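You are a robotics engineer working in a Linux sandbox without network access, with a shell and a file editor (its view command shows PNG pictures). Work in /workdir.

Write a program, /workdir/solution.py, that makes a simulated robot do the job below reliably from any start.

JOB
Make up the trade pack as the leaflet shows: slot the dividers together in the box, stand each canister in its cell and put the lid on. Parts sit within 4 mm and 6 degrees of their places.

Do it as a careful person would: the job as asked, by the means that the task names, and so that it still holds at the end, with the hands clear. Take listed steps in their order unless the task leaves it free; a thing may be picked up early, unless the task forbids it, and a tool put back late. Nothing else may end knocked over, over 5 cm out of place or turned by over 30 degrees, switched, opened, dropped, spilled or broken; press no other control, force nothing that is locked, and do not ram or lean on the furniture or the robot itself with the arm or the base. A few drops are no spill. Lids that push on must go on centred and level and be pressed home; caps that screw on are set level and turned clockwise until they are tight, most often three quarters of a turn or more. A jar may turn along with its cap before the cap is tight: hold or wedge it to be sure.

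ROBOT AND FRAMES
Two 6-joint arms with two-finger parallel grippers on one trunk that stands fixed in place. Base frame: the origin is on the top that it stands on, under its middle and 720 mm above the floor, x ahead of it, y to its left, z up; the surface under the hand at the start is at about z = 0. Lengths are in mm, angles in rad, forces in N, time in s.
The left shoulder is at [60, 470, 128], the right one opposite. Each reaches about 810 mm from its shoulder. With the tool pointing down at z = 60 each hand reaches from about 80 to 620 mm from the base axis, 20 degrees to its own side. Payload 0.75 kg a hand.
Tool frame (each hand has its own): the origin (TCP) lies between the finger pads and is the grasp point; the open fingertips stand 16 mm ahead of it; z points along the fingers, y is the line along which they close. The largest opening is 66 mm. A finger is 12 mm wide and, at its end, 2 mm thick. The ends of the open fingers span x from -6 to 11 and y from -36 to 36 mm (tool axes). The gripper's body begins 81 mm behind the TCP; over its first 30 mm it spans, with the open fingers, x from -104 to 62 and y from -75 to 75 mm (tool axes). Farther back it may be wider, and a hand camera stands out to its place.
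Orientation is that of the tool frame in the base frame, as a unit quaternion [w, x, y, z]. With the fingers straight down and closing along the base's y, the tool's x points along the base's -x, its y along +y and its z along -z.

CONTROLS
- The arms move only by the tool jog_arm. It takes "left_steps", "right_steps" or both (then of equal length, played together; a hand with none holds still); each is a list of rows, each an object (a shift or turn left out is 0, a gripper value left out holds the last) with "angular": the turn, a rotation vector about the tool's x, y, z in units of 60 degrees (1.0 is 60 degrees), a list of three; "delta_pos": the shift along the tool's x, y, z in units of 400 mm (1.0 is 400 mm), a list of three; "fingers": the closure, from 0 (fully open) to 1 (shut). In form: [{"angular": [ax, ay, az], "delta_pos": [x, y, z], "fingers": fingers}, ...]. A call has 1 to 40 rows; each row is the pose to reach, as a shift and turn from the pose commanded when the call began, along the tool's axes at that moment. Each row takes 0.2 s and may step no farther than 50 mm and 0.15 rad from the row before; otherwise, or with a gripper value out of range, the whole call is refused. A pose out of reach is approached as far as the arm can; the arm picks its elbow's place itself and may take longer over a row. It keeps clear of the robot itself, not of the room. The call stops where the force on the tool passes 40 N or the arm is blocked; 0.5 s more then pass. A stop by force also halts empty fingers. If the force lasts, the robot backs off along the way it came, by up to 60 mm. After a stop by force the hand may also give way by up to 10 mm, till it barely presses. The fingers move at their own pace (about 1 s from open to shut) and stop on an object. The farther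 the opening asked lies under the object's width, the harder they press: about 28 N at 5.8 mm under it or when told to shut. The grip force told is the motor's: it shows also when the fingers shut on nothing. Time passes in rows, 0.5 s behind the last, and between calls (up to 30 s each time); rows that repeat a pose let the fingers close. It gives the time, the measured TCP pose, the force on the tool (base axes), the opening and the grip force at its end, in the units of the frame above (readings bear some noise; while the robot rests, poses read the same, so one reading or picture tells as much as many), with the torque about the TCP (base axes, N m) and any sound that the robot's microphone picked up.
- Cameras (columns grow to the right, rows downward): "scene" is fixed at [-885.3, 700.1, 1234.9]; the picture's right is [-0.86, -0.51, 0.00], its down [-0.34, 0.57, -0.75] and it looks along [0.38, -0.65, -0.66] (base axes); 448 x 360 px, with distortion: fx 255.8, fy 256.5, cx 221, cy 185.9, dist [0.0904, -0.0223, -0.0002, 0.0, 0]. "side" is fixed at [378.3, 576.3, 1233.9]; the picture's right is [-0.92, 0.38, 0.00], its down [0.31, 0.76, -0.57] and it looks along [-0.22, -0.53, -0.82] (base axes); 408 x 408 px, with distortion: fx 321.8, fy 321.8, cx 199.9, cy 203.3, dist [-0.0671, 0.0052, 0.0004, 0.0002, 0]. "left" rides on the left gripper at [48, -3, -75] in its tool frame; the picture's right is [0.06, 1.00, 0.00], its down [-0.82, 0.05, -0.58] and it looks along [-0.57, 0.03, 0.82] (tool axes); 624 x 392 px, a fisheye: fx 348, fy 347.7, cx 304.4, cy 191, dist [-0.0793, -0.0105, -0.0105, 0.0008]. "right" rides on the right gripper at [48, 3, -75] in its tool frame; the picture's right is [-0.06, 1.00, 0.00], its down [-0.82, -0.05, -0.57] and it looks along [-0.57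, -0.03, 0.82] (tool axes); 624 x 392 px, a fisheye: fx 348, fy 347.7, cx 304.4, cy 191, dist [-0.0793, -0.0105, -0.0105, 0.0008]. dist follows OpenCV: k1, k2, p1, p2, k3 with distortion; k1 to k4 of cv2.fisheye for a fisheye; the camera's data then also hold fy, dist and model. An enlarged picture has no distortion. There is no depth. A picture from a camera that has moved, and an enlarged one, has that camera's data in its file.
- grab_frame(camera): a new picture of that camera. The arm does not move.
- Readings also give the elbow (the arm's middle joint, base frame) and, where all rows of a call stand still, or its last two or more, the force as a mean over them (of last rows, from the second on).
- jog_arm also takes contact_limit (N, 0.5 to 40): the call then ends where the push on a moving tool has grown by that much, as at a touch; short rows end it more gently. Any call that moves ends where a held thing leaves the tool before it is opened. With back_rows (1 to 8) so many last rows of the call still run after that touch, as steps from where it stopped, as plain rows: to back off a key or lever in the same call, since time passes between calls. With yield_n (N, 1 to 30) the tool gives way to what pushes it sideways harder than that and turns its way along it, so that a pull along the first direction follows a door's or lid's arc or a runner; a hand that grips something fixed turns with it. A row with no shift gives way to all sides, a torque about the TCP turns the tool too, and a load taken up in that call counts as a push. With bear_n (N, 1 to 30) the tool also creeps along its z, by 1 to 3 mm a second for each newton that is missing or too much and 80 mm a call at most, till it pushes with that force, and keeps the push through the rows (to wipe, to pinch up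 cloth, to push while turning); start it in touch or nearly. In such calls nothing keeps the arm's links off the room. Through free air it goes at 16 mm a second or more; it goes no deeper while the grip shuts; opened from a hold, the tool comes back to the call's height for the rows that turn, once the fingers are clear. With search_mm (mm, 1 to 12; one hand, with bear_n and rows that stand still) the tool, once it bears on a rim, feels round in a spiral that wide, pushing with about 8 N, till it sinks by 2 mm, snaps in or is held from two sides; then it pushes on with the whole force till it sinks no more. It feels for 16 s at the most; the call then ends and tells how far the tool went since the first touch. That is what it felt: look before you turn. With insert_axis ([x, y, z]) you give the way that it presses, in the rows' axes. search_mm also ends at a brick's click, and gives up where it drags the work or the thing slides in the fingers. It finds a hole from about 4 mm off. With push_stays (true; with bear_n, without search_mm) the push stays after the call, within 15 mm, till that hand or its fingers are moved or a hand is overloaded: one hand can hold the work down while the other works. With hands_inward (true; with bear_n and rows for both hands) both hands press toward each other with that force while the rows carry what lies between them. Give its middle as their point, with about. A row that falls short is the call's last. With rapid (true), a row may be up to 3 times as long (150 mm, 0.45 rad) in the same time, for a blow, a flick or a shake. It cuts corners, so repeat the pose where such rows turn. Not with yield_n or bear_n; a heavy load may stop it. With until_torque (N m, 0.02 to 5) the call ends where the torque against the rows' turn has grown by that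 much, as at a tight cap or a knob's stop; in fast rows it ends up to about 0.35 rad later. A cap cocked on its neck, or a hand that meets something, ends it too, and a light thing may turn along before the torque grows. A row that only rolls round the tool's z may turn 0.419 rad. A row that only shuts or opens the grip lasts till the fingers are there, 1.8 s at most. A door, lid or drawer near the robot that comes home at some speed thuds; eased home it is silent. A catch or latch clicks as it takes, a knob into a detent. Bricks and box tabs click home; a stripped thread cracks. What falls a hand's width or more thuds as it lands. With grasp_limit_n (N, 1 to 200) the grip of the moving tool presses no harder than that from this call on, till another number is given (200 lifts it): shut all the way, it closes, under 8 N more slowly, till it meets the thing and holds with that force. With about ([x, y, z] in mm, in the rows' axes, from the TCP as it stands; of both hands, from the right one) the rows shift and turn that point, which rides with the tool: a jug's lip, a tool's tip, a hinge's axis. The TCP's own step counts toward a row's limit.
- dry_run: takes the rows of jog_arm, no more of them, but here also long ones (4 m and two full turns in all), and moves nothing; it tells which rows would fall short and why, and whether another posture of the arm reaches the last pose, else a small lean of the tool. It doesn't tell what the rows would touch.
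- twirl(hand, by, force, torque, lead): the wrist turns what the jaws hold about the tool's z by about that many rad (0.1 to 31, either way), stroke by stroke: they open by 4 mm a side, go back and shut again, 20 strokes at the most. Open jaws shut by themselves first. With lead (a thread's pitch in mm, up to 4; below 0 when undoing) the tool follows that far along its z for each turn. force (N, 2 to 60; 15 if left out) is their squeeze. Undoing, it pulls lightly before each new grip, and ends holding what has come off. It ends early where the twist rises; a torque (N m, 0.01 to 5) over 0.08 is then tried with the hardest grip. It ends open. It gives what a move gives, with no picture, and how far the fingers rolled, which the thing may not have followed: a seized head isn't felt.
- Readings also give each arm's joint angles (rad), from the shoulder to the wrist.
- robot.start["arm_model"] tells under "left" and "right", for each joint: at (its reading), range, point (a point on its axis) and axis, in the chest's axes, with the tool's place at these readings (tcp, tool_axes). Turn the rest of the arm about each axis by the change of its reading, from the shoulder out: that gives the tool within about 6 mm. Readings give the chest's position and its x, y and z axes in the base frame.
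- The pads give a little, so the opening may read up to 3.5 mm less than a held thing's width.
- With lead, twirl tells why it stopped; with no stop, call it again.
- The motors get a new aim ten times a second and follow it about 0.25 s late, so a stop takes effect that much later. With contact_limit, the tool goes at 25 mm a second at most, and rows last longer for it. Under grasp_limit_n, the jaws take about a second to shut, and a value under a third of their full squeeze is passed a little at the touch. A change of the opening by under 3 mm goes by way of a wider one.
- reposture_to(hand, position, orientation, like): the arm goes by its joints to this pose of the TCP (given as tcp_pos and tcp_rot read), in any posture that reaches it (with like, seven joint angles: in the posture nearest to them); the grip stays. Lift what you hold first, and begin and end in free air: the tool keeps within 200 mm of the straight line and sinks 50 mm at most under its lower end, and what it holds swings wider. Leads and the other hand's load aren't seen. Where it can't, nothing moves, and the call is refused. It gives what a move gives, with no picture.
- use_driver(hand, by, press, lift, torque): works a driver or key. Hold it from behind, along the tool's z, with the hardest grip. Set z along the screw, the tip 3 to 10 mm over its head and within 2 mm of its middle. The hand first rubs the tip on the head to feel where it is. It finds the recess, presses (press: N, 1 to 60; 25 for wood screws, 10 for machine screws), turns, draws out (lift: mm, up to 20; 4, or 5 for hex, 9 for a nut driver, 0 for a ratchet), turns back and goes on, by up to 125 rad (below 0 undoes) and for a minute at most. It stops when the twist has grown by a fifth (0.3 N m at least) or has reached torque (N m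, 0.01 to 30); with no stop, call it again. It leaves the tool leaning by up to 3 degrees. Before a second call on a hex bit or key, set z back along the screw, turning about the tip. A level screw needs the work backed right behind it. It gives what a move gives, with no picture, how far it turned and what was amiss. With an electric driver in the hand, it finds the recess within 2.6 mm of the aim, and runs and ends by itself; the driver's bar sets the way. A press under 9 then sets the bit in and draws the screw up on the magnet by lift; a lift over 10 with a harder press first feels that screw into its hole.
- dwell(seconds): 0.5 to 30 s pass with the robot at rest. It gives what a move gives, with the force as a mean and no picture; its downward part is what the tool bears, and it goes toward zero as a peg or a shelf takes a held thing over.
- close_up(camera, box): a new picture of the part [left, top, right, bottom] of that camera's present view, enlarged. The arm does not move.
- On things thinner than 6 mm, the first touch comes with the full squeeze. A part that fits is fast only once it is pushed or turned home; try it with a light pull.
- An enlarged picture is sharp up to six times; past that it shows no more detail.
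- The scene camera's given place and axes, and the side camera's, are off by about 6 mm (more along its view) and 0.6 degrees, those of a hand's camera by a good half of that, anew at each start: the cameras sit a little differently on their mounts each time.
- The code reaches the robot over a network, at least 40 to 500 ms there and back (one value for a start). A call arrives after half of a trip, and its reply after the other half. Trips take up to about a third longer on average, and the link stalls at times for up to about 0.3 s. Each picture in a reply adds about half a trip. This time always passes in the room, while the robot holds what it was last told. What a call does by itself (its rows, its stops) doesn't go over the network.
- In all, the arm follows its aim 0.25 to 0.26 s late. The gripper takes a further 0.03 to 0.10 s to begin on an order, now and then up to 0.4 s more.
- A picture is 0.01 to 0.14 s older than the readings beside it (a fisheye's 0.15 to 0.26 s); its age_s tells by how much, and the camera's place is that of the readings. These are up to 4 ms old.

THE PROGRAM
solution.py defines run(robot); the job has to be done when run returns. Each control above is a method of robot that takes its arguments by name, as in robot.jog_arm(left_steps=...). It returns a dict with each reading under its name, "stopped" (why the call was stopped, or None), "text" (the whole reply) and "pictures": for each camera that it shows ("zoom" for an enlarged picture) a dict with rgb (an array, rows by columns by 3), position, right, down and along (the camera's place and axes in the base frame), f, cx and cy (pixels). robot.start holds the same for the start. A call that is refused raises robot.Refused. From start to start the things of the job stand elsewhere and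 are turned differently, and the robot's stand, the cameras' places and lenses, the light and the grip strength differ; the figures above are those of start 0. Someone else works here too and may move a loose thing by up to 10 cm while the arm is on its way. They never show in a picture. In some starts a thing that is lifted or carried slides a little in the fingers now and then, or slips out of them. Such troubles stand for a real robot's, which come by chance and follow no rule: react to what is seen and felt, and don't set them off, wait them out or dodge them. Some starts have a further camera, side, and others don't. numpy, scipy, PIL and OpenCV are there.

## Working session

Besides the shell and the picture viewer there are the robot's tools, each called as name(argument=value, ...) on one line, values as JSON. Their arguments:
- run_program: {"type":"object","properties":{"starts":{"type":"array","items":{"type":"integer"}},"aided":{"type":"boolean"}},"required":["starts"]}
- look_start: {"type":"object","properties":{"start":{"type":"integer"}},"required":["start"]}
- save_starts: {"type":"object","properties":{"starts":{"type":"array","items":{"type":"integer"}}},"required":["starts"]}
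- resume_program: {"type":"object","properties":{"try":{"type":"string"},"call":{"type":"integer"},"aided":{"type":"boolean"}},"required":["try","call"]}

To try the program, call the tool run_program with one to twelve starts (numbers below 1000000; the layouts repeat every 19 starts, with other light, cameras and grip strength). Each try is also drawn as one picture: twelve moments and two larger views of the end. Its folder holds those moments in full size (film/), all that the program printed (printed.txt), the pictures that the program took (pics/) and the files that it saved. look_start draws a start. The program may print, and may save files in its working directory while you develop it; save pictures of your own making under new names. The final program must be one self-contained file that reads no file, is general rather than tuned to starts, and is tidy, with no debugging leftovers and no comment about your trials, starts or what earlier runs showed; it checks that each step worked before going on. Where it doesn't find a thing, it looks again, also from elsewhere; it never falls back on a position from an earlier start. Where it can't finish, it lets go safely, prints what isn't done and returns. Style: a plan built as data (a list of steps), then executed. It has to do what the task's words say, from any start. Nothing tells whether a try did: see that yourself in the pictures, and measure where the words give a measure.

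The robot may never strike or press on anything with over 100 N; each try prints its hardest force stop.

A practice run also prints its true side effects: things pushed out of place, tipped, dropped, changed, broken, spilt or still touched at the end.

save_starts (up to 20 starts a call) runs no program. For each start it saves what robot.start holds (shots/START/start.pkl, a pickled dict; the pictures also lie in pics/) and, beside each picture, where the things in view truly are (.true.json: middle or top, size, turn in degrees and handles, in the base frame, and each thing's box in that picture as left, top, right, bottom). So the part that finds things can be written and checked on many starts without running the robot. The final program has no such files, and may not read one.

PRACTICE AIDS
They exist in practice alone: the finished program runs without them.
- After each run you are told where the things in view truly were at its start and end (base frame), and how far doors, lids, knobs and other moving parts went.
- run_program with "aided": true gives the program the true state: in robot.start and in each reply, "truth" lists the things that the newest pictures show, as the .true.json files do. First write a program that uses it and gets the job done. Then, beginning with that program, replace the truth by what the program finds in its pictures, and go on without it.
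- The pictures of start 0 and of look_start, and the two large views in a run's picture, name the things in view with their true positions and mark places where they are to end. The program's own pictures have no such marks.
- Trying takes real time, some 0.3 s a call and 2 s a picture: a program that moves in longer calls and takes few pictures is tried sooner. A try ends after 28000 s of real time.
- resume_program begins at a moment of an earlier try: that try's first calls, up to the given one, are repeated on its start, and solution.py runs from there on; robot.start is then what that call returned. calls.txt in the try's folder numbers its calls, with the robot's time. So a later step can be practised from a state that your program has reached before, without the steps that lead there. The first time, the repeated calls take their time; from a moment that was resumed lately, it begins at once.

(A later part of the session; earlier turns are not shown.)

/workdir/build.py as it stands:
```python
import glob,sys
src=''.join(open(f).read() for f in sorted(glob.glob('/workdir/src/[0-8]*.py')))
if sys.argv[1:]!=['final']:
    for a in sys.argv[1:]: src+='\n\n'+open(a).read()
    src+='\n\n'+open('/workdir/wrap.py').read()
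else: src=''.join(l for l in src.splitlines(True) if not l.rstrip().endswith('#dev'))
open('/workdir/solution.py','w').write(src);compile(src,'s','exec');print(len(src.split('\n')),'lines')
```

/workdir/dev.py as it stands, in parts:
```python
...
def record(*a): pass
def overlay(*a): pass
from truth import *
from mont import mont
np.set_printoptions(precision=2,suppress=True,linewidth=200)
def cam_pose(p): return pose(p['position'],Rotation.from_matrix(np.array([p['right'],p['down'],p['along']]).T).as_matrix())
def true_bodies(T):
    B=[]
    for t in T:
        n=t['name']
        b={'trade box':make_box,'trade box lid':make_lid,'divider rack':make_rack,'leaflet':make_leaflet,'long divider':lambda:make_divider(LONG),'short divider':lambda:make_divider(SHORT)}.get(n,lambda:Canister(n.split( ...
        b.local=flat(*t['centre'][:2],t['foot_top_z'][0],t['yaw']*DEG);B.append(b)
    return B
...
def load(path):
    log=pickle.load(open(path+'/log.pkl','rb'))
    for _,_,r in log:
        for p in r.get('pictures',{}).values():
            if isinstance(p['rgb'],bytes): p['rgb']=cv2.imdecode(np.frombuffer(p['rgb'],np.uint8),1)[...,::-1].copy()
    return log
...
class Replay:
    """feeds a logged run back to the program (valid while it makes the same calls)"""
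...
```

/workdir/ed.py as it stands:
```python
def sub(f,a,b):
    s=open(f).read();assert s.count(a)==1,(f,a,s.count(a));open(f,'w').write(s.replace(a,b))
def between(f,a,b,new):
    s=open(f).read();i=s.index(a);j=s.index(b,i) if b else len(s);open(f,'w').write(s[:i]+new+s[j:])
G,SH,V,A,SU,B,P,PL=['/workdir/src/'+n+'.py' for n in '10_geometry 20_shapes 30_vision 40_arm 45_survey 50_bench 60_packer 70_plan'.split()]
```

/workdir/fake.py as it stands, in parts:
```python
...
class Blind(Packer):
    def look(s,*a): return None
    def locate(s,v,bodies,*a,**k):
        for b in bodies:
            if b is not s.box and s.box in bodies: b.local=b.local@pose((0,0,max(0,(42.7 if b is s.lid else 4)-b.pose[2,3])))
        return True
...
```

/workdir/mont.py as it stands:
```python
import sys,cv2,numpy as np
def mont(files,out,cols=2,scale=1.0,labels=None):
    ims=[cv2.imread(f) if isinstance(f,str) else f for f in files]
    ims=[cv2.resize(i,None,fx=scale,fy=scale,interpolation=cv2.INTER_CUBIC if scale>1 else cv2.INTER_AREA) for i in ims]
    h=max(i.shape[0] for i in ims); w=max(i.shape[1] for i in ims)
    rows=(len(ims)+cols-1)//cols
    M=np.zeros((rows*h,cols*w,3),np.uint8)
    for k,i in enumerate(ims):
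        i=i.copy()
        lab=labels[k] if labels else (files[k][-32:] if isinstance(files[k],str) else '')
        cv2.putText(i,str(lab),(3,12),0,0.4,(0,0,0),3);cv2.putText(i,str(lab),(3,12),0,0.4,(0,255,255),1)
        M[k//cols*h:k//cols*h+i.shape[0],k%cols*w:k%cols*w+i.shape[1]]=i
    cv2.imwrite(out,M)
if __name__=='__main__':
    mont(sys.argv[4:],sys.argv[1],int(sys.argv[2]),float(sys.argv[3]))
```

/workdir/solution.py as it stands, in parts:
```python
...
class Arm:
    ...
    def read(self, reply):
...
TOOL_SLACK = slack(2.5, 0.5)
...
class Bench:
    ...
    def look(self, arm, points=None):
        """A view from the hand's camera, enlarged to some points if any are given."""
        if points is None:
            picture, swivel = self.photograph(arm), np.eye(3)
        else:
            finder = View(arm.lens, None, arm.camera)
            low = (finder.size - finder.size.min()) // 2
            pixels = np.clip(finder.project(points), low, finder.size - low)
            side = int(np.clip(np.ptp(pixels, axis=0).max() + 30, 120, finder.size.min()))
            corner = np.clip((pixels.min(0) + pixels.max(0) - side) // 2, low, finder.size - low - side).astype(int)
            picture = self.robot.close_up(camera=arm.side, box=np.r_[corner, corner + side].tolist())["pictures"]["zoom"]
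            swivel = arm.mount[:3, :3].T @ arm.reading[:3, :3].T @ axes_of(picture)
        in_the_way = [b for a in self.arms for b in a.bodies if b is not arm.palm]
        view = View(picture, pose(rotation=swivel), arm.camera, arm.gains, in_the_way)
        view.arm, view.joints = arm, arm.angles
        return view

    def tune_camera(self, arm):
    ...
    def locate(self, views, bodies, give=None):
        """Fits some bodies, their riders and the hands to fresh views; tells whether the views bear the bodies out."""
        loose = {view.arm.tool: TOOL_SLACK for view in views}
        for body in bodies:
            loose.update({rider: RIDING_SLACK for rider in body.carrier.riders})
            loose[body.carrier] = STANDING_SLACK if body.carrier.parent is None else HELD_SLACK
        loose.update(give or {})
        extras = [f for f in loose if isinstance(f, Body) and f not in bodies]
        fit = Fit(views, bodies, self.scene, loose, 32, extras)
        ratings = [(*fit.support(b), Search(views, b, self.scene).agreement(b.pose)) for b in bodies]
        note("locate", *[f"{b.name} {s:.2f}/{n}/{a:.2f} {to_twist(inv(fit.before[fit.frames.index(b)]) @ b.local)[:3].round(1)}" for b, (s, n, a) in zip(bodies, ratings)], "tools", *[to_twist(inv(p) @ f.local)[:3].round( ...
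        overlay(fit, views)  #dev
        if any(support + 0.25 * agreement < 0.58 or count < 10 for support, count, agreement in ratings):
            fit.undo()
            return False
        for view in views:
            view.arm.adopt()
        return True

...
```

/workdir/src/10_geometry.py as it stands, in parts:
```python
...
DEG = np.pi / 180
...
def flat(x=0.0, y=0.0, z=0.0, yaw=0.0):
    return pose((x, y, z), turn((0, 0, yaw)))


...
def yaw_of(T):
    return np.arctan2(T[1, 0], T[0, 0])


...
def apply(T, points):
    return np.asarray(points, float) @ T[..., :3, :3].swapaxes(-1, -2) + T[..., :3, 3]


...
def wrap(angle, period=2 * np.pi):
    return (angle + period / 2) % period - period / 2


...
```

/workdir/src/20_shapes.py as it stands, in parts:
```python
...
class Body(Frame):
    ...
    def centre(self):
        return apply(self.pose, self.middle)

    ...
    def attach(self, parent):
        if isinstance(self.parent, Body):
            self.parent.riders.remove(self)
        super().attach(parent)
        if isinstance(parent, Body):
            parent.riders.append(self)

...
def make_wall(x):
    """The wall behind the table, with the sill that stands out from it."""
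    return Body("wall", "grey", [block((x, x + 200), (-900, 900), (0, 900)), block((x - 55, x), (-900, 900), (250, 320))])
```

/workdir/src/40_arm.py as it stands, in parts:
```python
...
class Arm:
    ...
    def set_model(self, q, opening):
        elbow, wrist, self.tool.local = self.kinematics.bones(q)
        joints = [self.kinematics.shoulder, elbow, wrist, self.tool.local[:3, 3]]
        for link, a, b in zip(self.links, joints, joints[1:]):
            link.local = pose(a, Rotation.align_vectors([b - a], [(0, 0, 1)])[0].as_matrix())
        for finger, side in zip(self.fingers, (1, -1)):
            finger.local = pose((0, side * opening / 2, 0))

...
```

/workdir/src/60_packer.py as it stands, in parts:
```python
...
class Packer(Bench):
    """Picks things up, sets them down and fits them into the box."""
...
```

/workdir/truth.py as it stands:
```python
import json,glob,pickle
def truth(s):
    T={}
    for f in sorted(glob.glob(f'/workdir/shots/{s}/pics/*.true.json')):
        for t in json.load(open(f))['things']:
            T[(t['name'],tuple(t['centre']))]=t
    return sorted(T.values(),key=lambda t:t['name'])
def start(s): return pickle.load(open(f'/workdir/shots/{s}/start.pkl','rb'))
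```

View /workdir/v/a.png

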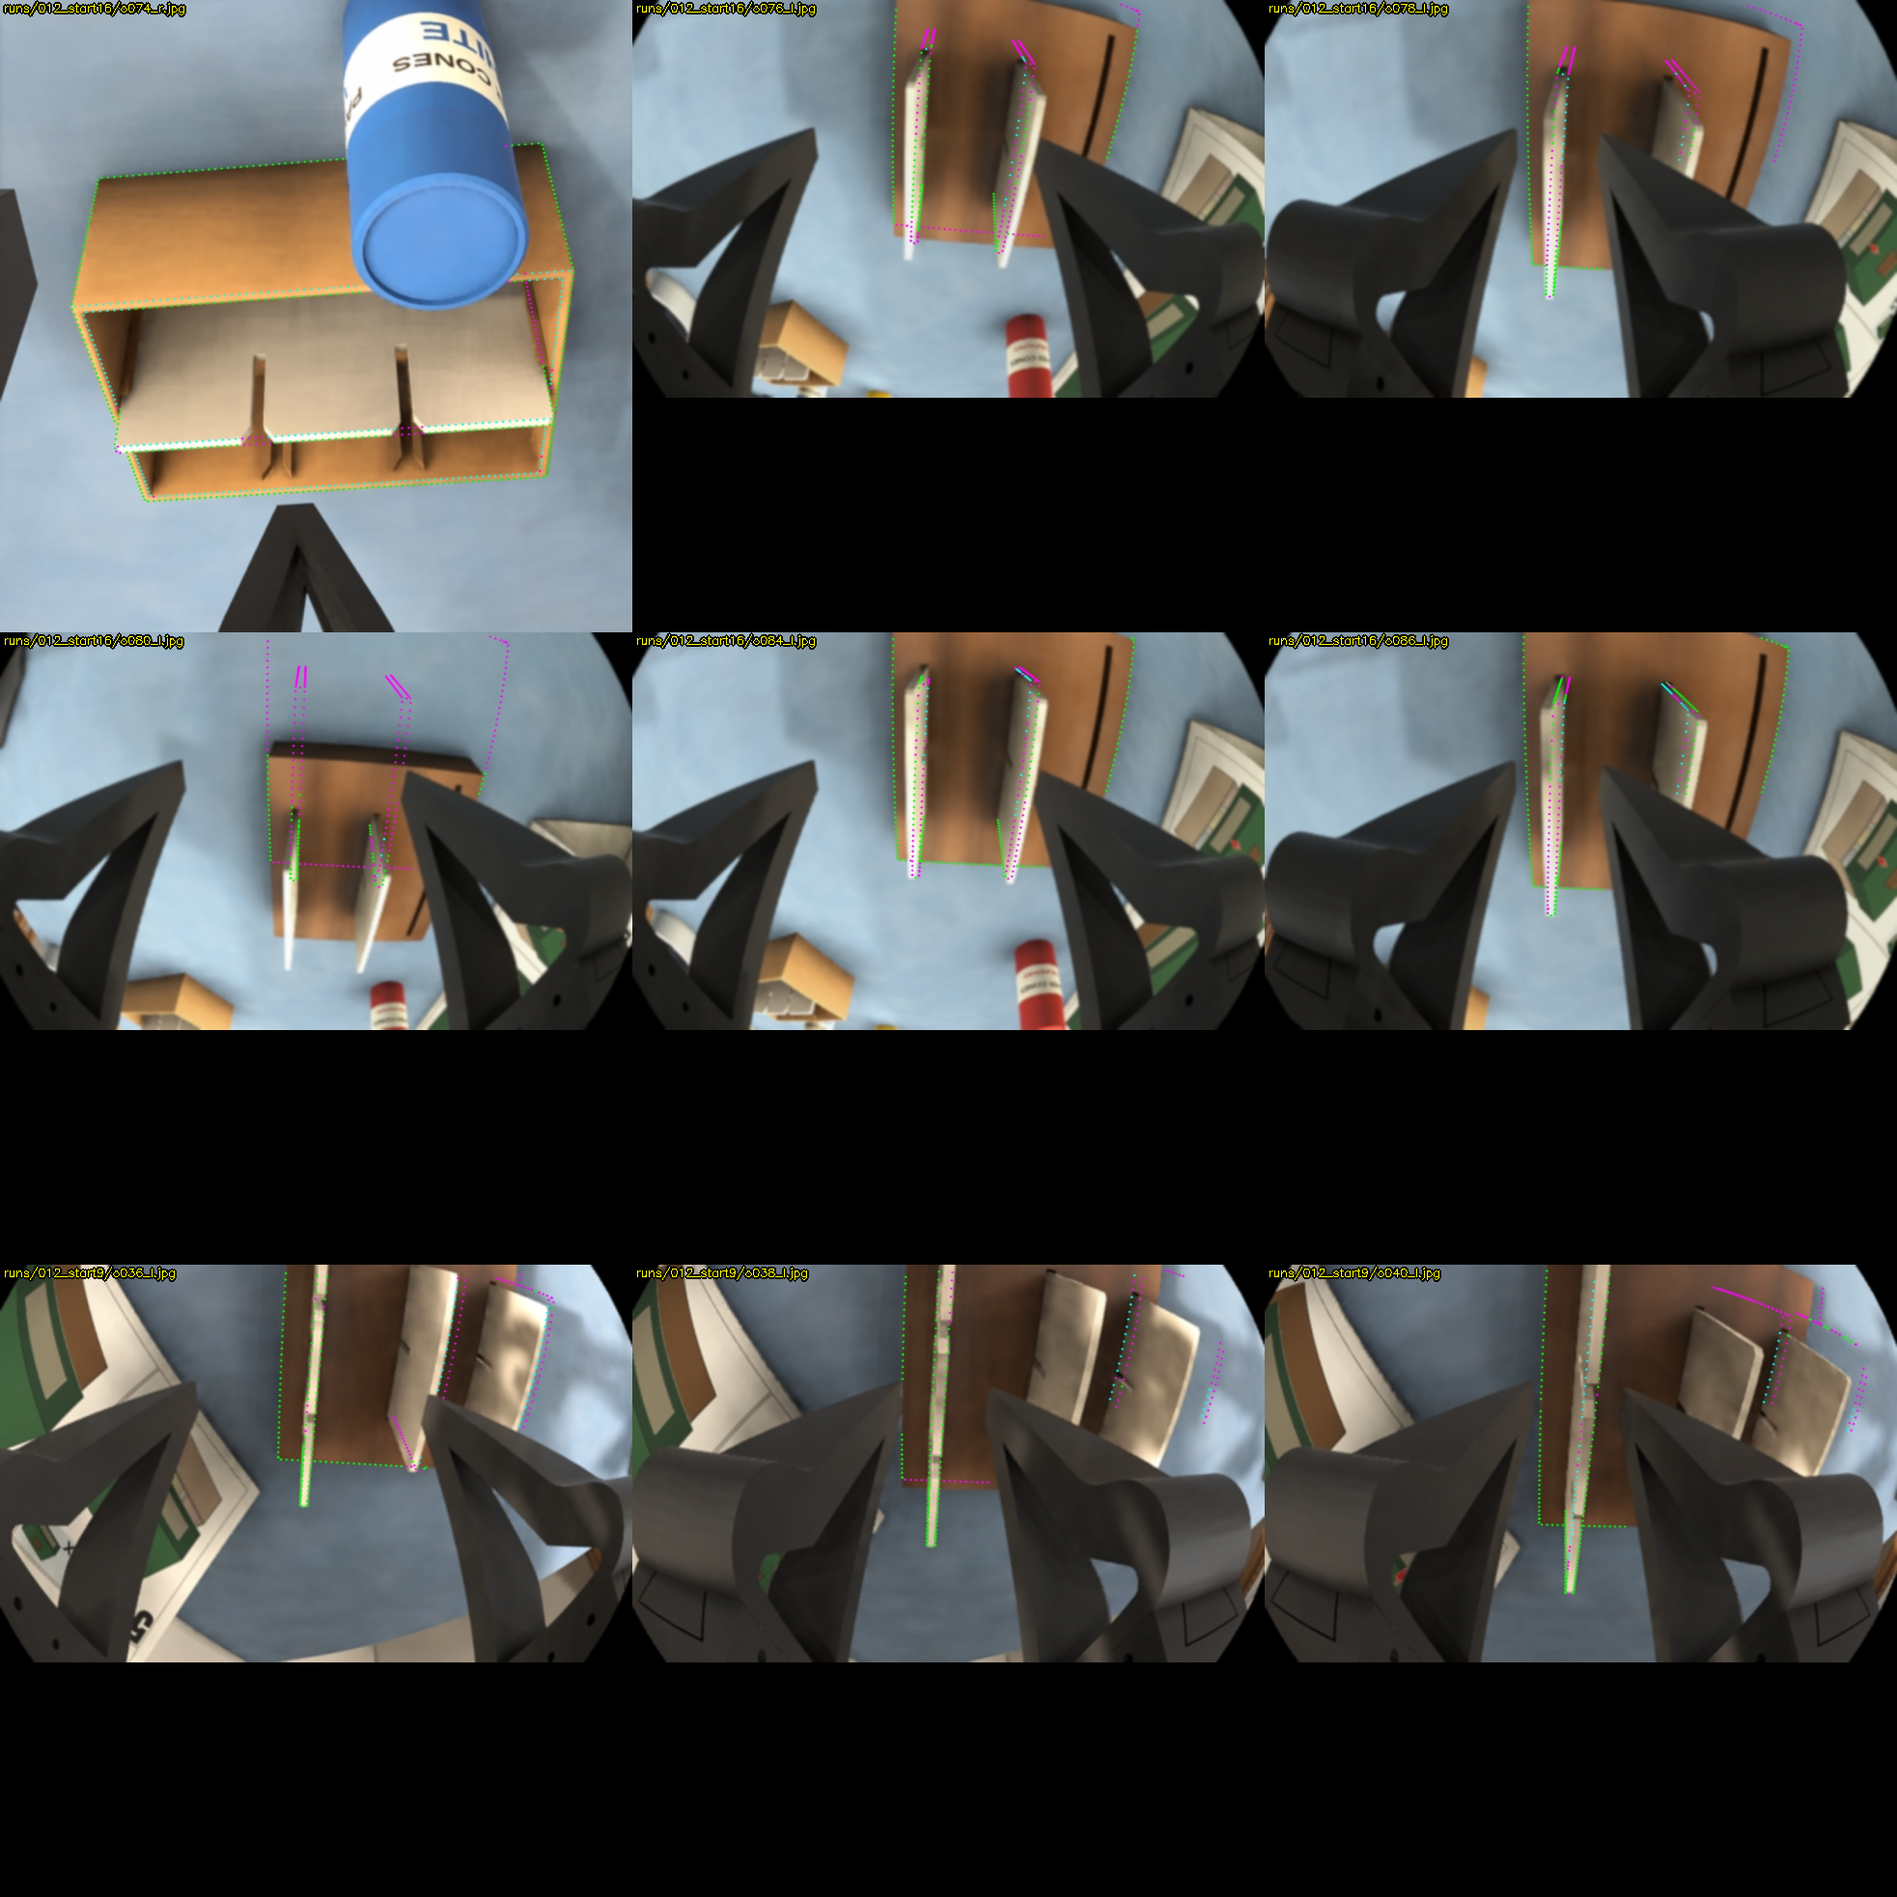

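```bash
cd /workdir && cat >> wrap.py <<'E'
def all_frames(P): return [P.box, P.rack, *P.parts, P.leaflet] + [f for a in P.arms for f in (a.tool, a.camera)]
def snapshot(P, views, bodies, give):
    F = all_frames(P)
    record('snap', dict(frames=[(f.local, F.index(f.parent) if f.parent else None, f.home) for f in F], missing=[F.index(b) for b in P.missing],
        arms=[{k: getattr(a, k) for k in ('angles', 'offsets', 'trim', 'opening', 'gains', 'reading')} | {'held': a.held and F.index(a.held)} for a in P.arms],
        wall=P.fixtures[2].solids[0].corners[:, 0].min(), views=[(v.arm.side, v.call, v.local) for v in views], bodies=[F.index(b) for b in bodies], give={F.index(k): v for k, v in (give or {}).items()}))
def call_number(): return len(_REC.log) - 1
E
python3 - <<'E'
from ed import *
sub(B,"        view.arm, view.joints = arm, arm.angles\n","        view.arm, view.joints = arm, arm.angles\n        view.call = call_number()  #dev\n")
sub(B,"        loose = {view.arm.tool: TOOL_SLACK","        snapshot(self, views, bodies, give)  #dev\n        loose = {view.arm.tool: TOOL_SLACK")
sub('dev.py','def overlay(*a): pass\n','def overlay(*a): pass\ndef snapshot(*a): pass\ndef call_number(): return 0\n')
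E
python3 build.py; cat > resnap.py <<'E'
# replays logged runs through solution.py to regenerate data.pkl with snapshots
import sys,os,pickle,shutil,dev
for d in sys.argv[1:]:
    d=os.path.abspath(d);L=dev.load(d);G={};exec(open('/workdir/solution.py').read(),G);G['overlay']=lambda *a:None;G['_REC']=R=G['_Rec'](dev.Replay(L))
    try: G['_run'](R)
    except dev.Replay.End as e: print('diverged',e)
    pickle.dump(G['_DATA'],open(d+'/data.pkl','wb'));print(d,len(R.log),len(L),flush=True)
E
export OMP_NUM_THREADS=1 OPENBLAS_NUM_THREADS=1; (python3 resnap.py runs/012_start{1,2,4,8,9} > v/f1.txt 2>&1 & python3 resnap.py runs/012_start{5,6,7,14,16} > v/f2.txt 2>&1; wait); cat v/f1.txt v/f2.txt | grep -v where;  grep -B9 -A5 JAM runs/012*/notes.txt | grep -v locate | cut -c1-200
```

```text
1572 lines
/workdir/runs/012_start1 353 353
/workdir/runs/012_start2 356 356
/workdir/runs/012_start4 327 327
/workdir/runs/012_start8 198 198
/workdir/runs/012_start9 341 341
/workdir/runs/012_start5 341 341
/workdir/runs/012_start6 324 324
/workdir/runs/012_start7 355 355
/workdir/runs/012_start14 357 357
/workdir/runs/012_start16 87 87
runs/012_start5/notes.txt-[192]   miss [-0.56 -1.66 77.46  0.92  0.01  0.04] F [ 2.9 -8.8  1.6] w 37.0
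runs/012_start5/notes.txt-[195]   miss [-0.05  0.69 74.26 -1.14 -0.36 -0.01] F [  4.3 -10.1   0.7] w 37.0
runs/012_start5/notes.txt-[198]   miss [-0.98  0.21 48.82  1.08  0.8   0.04] F [-0.2  2.5  0.3] w 37.0
runs/012_start5/notes.txt-[201]   miss [-0.05  0.56  2.1  -0.02  0.41  0.2 ] F [ 0.9 -2.2 15.3] w 37.0
runs/012_start5/notes.txt-[204]   miss [ 0.24 -0.61  2.02  0.31  0.75  0.38] F [ 0.3  0.2 18.3] w 37.0
runs/012_start5/notes.txt:[204] JAM
runs/012_start5/notes.txt-[207]   miss [  0.26  -1.39 102.51   0.99   0.61  -0.6 ] F [-1.1 -1.1 -4.9] w 37.0
runs/012_start5/notes.txt-[210]   miss [-1.28  2.14 71.81 -1.54 -0.26 -0.22] F [ 1.9 -5.6 -0.1] w 37.0
--
runs/012_start7/notes.txt-[158]   miss [  0.8   -1.74 101.8   -0.1    0.74   0.15] F [ 2.7 14.   4.3] w 36.4
runs/012_start7/notes.txt-[161]   miss [-0.45  0.35 71.94  0.46  0.33  0.04] F [ 2.8 16.3  3.4] w 36.4
runs/012_start7/notes.txt-[164]   miss [-0.89  0.54 48.16  0.46  0.42 -0.04] F [ 1.4 16.1  2. ] w 36.4
runs/012_start7/notes.txt-[167]   miss [ 0.41 -1.04  8.27 -0.53 -0.25  0.22] F [-0.3  3.8 16.4] w 36.4
runs/012_start7/notes.txt-[170]   miss [ 0.84 -1.94  8.07 -1.01 -0.41  0.08] F [-1.2 -4.6 17.9] w 36.4
runs/012_start7/notes.txt:[170] JAM
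runs/012_start7/notes.txt-[173]   miss [ 0.12 -0.3  95.89  1.09  1.17 -0.32] F [ -2.  -13.5  -5.4] w 36.4
runs/012_start7/notes.txt-[176]   miss [  0.79   2.13 101.74   0.21   0.42   0.21] F [ 1.7 12.1  2.3] w 36.4
```

```bash
cd /workdir && cat > snap.py <<'E'
# restore a recorded locate() call:  for call,P,views,bodies,give in snaps(run): ...
from dev import *
import dev
def all_frames(P): return [P.box, P.rack, *P.parts, P.leaflet] + [f for a in P.arms for f in (a.tool, a.camera)]
def restore(P,s):
    F=all_frames(P)
    for f,(loc,par,home) in zip(F,s['frames']):
        if isinstance(f,Body): f.attach(None)
    for f,(loc,par,home) in zip(F,s['frames']):
        if isinstance(f,Body): f.attach(None if par is None else F[par])
    for f,(loc,par,home) in zip(F,s['frames']): f.local,f.home=loc,home
    P.missing=[F[i] for i in s['missing']];P.fixtures=[P.mast,P.leaflet,make_wall(s['wall'])]
    for a,d in zip(P.arms,s['arms']):
        a.__dict__.update(d);a.held=None if d['held'] is None else F[d['held']];a.set_model(a.q,a.opening)
    return F
class Pics(Stub):
    def grab_frame(s,**k): return s.L[s.i][2]
    close_up=grab_frame
def snaps(run,want=lambda c,s:True):
    L=load(run);R=Pics(L[0][2]);R.L=L;P=Packer(R);P.L=L
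    for d in pickle.load(open(run+'/data.pkl','rb')):
        if d[1]!='snap' or not want(d[0],d[2]): continue
        s=P.snap=d[2];F=restore(P,s);V=[]
        for side,R.i,loc in s['views']:
            a=P.arms[side=='right'];V.append(P.look(a,None if L[R.i][0]=='grab_frame' else P.box.centre[None]))
        yield d[0],P,V,[F[i] for i in s['bodies']],{F[k]:v for k,v in s['give'].items()}
def truth_at(L,call):
    return true_bodies([t for k in (call,call-1) for t in (L[k][2].get('truth') or [])])
E
grep -B24 -A22 JAM runs/012_start7/notes.txt | cut -c1-170 | sed -n '4,18p;38,48p'; python3 mont.py v/a.png 4 0.5 runs/012_start7/o15[2-5]_*.jpg runs/012_start7/o167_*.jpg runs/012_start5/o198_*.jpg runs/012_start5/o204_*.jpg
```

```text
[138]   miss [-1.04 -0.48 46.94 -0.    0.44  0.13] F [ 3.7 14.9  1.7] w 36.4
[141] locate box 0.86/352/0.81 [-0.9  0.1 -0. ] yellow canister 0.90/100/0.89 [ 0.7  0.1 -0.4] tools [ 0.2  0.3 -0.5] [ 0.4 -0.5 -0.2]
[141]   miss [ 0.45 -1.17 -0.1   0.26 -0.8  -0.28] F [ 1.5  3.4 10.1] w 36.4
[145] locate box 0.90/355/0.77 [ 0. -0.  0.] yellow canister 0.94/129/0.83 [-0.   1.1  0.5] tools [-0.3 -0.2  0.2] [-0.2  0.4  0.1]
[145]   miss [ 0.43 -0.1   0.37  0.6  -0.16 -0.31] F [ 0.3  2.1 -4.7] w 44.3
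[145] == pick yellow canister right [ 272.87 -326.09   47.  ] lean 0.0 29.45 133.64
[147] locate yellow canister 0.93/113/0.98 [0.1 0.7 0. ] tools [ 0.  -0.1  1.9]
[149] locate yellow canister 0.90/128/0.98 [ 0.2  0.2 -0. ] tools [ 0.  -0.  -0.4]
[151] locate yellow canister 0.87/152/0.99 [ 0.3  0.2 -0. ] tools [ 0.  -0.  -0.6]
[151] grasp error [ 1.41 -0.56  0.37 -0.27  0.37  0.42]
[152] gripped 36.6
[158] locate box 0.88/219/0.75 [2.3 0.1 0. ] yellow canister 0.83/231/0.92 [-0.2 -0.1 -4.2] tools [1.  0.4 0.1] [-0.5  0.7  1.5]
[158]   miss [  0.8   -1.74 101.8   -0.1    0.74   0.15] F [ 2.7 14.   4.3] w 36.4
[161] locate box 0.88/240/0.73 [-0.2 -0.2 -0. ] yellow canister 0.83/242/0.93 [0.  0.2 0.1] tools [-0.5  0.1 -0.2] [-0.1 -0.4  0.1]
[161]   miss [-0.45  0.35 71.94  0.46  0.33  0.04] F [ 2.8 16.3  3.4] w 36.4
[192] locate box 0.90/330/0.70 [0.3 0.3 0. ] yellow canister 0.94/101/0.96 [-0.1 -0.8 -0.3] tools [-0.1  0.3  0.2] [-0.3 -0.1  0.6]
[192]   miss [-0.94 -0.93 -0.38  0.12 -0.06  0.06] F [-0.5  1.3 -3.8] w 45.6
[192] == pick red canister right [149.96 -77.69  47.  ] lean 0.0 74.57 43.6
[194] locate red canister 0.84/113/0.91 [ 0.4 -0.3  0. ] tools [0.  0.  2.5]
[196] locate red canister 0.84/128/0.93 [ 0.4  0.  -0. ] tools [ 0.  -0.  -0.4]
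[198] locate red canister 0.79/152/0.98 [-0.   0.3 -0. ] tools [ 0.  -0.  -0.3]
[198] grasp error [ 0.46 -0.55  0.96 -0.17  0.07  0.23]
[199] gripped 37.0
[205] locate box 0.79/192/0.68 [0.  0.5 0. ] red canister 0.75/220/0.95 [-0.   0.8  0.2] tools [-0.  -0.9 -0.5] [-0.8 -0.2  2.2]
[205]   miss [ -0.34   0.66 112.64   1.02  -0.46   0.37] F [1.1 4.7 3.4] w 37.0[ WARN:0@0.012] global loadsave.cpp:275 findDecoder imread_('runs/012_start7/o15[2-5]_*.jpg'): can't open/read file: check file path/integrity
Traceback (most recent call last):
  File "/workdir/mont.py", line 15, in <module>
    mont(sys.argv[4:],sys.argv[1],int(sys.argv[2]),float(sys.argv[3]))
    ~~~~^^^^^^^^^^^^^^^^^^^^^^^^^^^^^^^^^^^^^^^^^^^^^^^^^^^^^^^^^^^^^^
  File "/workdir/mont.py", line 4, in mont
    ims=[cv2.resize(i,None,fx=scale,fy=scale,interpolation=cv2.INTER_CUBIC if scale>1 else cv2.INTER_AREA) for i in ims]
         ~~~~~~~~~~^^^^^^^^^^^^^^^^^^^^^^^^^^^^^^^^^^^^^^^^^^^^^^^^^^^^^^^^^^^^^^^^^^^^^^^^^^^^^^^^^^^^^^^
cv2.error: OpenCV(4.12.0) /io/opencv/modules/imgproc/src/resize.cpp:4208: error: (-215:Assertion failed) !ssize.empty() in function 'resize'
```

View /workdir/v/a.png

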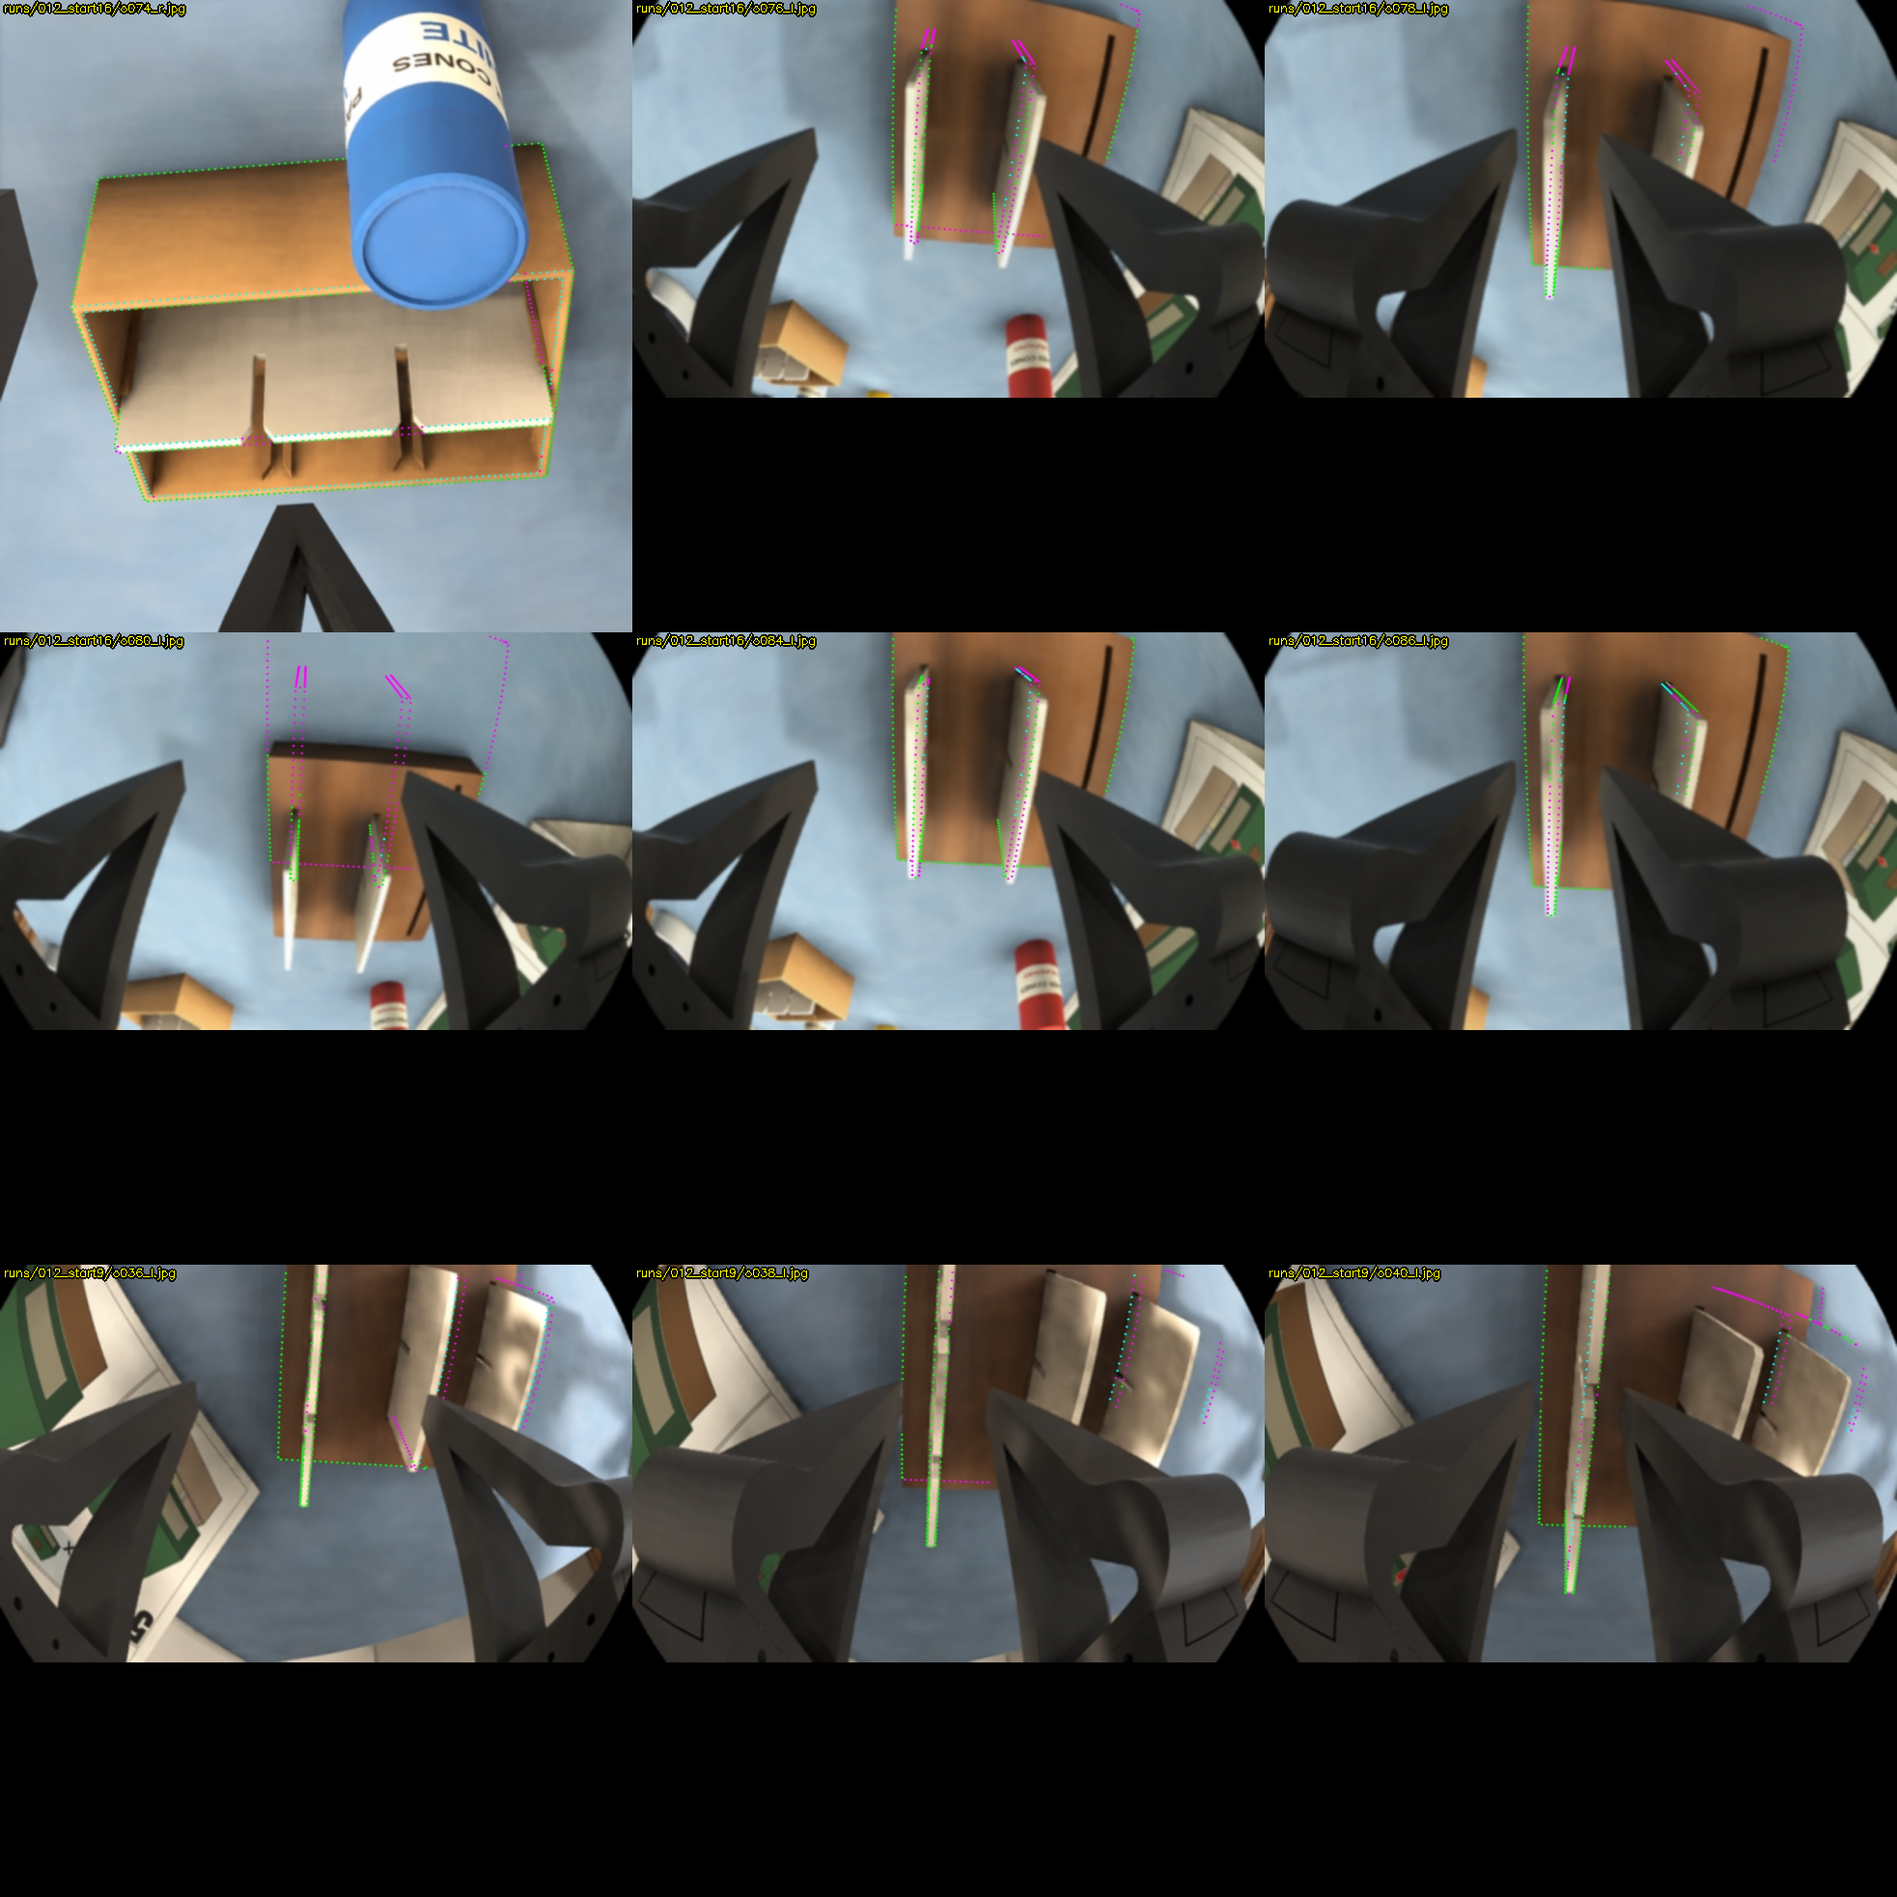

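```bash
cd /workdir && cat > an12.py <<'E'
# measured vs true miss
from dev import *
import collections
E=collections.defaultdict(list)
for run in sorted(glob.glob(f'runs/{sys.argv[1]}*')):
    L=pickle.load(open(run+'/log.pkl','rb'))
    for d in pickle.load(open(run+'/data.pkl','rb')):
        if d[1]!='measure': continue
        c,_,name,pp,bp,seat,side=d;T=[t for k in (c,c-1) for t in L[k][2].get('truth') or []]
        mid=(0,0,47 if 'can' in name else 34 if 'div' in name else 42)
        tb=[t for t in T if t['name']=='trade box'];tp=[t for t in T if t['name'].endswith(name)]
        if not tb or not tp: continue
        tp=min(tp,key=lambda t:norm(t['centre']-apply(pp,mid)));B=flat(*tb[0]['centre'][:2],tb[0]['foot_top_z'][0],yaw_of(bp)+wrap(tb[0]['yaw']*DEG-yaw_of(bp),np.pi))
        true=apply(inv(B@seat),tp['centre'])-mid;est=apply(inv(bp@seat)@pp,mid)-mid;E[name].append(est-true)
        if norm(est-true)>2 or (run[-1],c) in (('7',167),('5',204)): print(run,c,name,'true',true,'est',est,tp['foot_top_z'])
for n,e in E.items(): print(n,len(e),np.mean(e,0),np.std(e,0),abs(np.array(e)).max(0))
E
python3 an12.py 012
```

```text
runs/012_start1 229 red canister true [  0.22   1.05 108.  ] est [  1.1    3.03 108.76] [112.0, 206.0]
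runs/012_start1 260 blue canister true [  1.59   0.58 108.  ] est [ -0.85   0.02 108.25] [111.0, 206.0]
runs/012_start1 263 blue canister true [ 1.72  1.57 69.  ] est [-0.83  0.71 69.49] [72.0, 167.0]
runs/012_start1 266 blue canister true [ 2.46 -0.54 54.  ] est [ 0.41 -1.28 54.25] [57.0, 152.0]
runs/012_start1 269 blue canister true [2.59 0.46 0.  ] est [0.75 0.38 1.02] [3.0, 99.0]
runs/012_start14 268 blue canister true [ -1.96   0.1  105.  ] est [  1.56  -0.93 106.31] [109.0, 203.0]
runs/012_start14 271 blue canister true [-4.    1.03 75.  ] est [-1.36  0.61 76.11] [78.0, 173.0]
runs/012_start14 297 blue canister true [ -0.04  -0.17 105.  ] est [  0.73  -1.87 105.74] [109.0, 204.0]
runs/012_start14 340 lid true [ 0.   0.  70.3] est [-0.17 -2.19 70.41] [112.0, 198.0]
runs/012_start2 162 yellow canister true [ 1.34 -1.5  52.  ] est [ 1.45  0.31 53.59] [56.0, 150.0]
runs/012_start2 208 red canister true [  1.38   0.28 114.  ] est [  1.32   2.02 115.56] [118.0, 213.0]
runs/012_start2 240 red canister true [  0.57  -1.38 108.  ] est [  0.26   1.04 109.69] [112.0, 206.0]
runs/012_start4 103 short divider true [ 0.3 -0.4 76. ] est [ 0.61  1.21 86.59] [80.0, 149.0]
runs/012_start4 106 short divider true [ 0.3 -0.4 51. ] est [ 0.48  0.35 58.56] [55.0, 123.0]
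runs/012_start4 225 red canister true [ -0.92   0.78 100.  ] est [ -0.57   2.07 101.66] [104.0, 199.0]
runs/012_start4 310 lid true [ 0.28 -0.96 73.3 ] est [ 1.29  1.   73.65] [116.0, 201.0]
runs/012_start5 192 red canister true [-0.34 -0.26 76.  ] est [-0.56 -2.42 77.46] [80.0, 174.0]
runs/012_start5 198 red canister true [-0.86  0.59 47.  ] est [-0.32 -0.68 48.8 ] [51.0, 145.0]
runs/012_start5 201 red canister true [0.34 2.48 0.  ] est [0.29 0.57 2.1 ] [4.0, 99.0]
runs/012_start5 204 red canister true [0.86 1.62 0.  ] est [ 0.85 -0.86  2.02] [3.0, 98.0]
runs/012_start5 207 red canister true [  0.52   0.25 101.  ] est [  0.76  -2.21 102.5 ] [105.0, 200.0]
runs/012_start5 297 blue canister true [-1.05 -1.92 48.  ] est [-2.68  0.1  48.78] [52.0, 146.0]
runs/012_start5 304 blue canister true [ 1.18 -1.75 -0.  ] est [0.6  0.6  0.82] [4.0, 98.0]
runs/012_start5 321 lid true [ 0.24 -3.15 71.3 ] est [ 0.26 -0.59 71.34] [113.0, 199.0]
runs/012_start6 153 yellow canister true [0.34 0.11 0.  ] est [1.41 2.03 0.28] [4.0, 98.0]
runs/012_start7 167 yellow canister true [-1.28  0.68  0.  ] est [ 0.2  -0.6   8.27] [3.0, 98.0]
runs/012_start7 170 yellow canister true [-0.56 -0.01  0.  ] est [ 0.51 -1.11  8.06] [3.0, 98.0]
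runs/012_start7 338 lid true [ 1.02 -0.98 69.3 ] est [ 1.84  1.17 69.71] [111.0, 198.0]
runs/012_start9 47 long divider true [11.98 -1.57 67.  ] est [ 3.24 -1.74 66.8 ] [70.0, 139.0]
runs/012_start9 50 long divider true [ 9.48 -0.24 77.  ] est [ 2.38 -0.53 76.7 ] [80.0, 149.0]
runs/012_start9 159 yellow canister true [ 1.1  -1.24 72.  ] est [ 0.24 -0.25 73.52] [76.0, 171.0]
runs/012_start9 169 yellow canister true [ 1.98 -1.71  0.  ] est [1.94 0.69 0.18] [4.0, 98.0]
runs/012_start9 324 lid true [ 1.91  0.58 69.3 ] est [ 1.94 -1.64 69.79] [112.0, 197.0]
runs/012_start9 327 lid true [ 0.37  2.2  72.3 ] est [ 1.36 -0.29 72.34] [114.0, 200.0]
long divider 60 [-0.21 -0.23  0.19] [1.52 0.55 0.43] [8.74 1.5  1.19]
short divider 132 [-0.03 -0.12  0.3 ] [0.52 0.71 1.17] [ 1.78  1.65 10.59]
yellow canister 101 [-0.13  0.24  0.5 ] [0.65 0.69 1.18] [1.54 2.39 8.27]
red canister 96 [-0.08  0.17  0.45] [0.49 0.95 0.63] [1.43 2.48 2.1 ]
blue canister 91 [-0.02  0.32  0.5 ] [0.89 0.84 0.39] [3.52 2.34 1.31]
lid 46 [ 0.12 -0.18  0.23] [0.51 1.15 0.4 ] [1.01 2.56 1.12]
```

```bash
cd /workdir && for x in "4 103" "7 167" "9 47" "14 268" "5 204"; do set -- $x; grep "^\[$2\] locate" runs/012_start$1/notes.txt; done; python3 mont.py v/a.png 4 0.45 runs/012_start4/o103_*.jpg runs/012_start7/o167_*.jpg runs/012_start9/o047_*.jpg runs/012_start14/o268_*.jpg
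```

```text
[103] locate box 0.95/275/0.71 [-0.4 -0.6  0. ] short divider 0.79/159/0.59 [ 1.  -0.2  3. ] tools [ 1.  -0.2 -0.1] [0.4 1.1 3.1]
[167] locate box 0.90/323/0.71 [-1.2 -0.7 -0. ] yellow canister 0.53/114/0.64 [-1.   0.   1.1] tools [-0.2 -0.   0.1] [ 0.2 -0.2 -0.4]
[47] locate box 1.00/227/1.00 [ 2.1 -0.8  0. ] long divider 0.65/302/0.94 [ 0.3  0.2 -7.9] tools [-0.4  1.  -0.9] [-1.2 -0.2  1.6]
[268] locate box 0.81/325/0.59 [-1.7  3.  -0. ] blue canister 0.68/247/0.96 [ 0.  -0.3 -0.1] tools [ 0.6 -0.4  1.1] [ 0.1 -0.2 -2.1]
[204] locate box 0.85/340/0.65 [ 0.  -0.1 -0. ] red canister 0.67/164/0.94 [-1.8  0.5  0.2] tools [-0.3 -0.   0.5] [ 0.  -0.5 -0.3]
```

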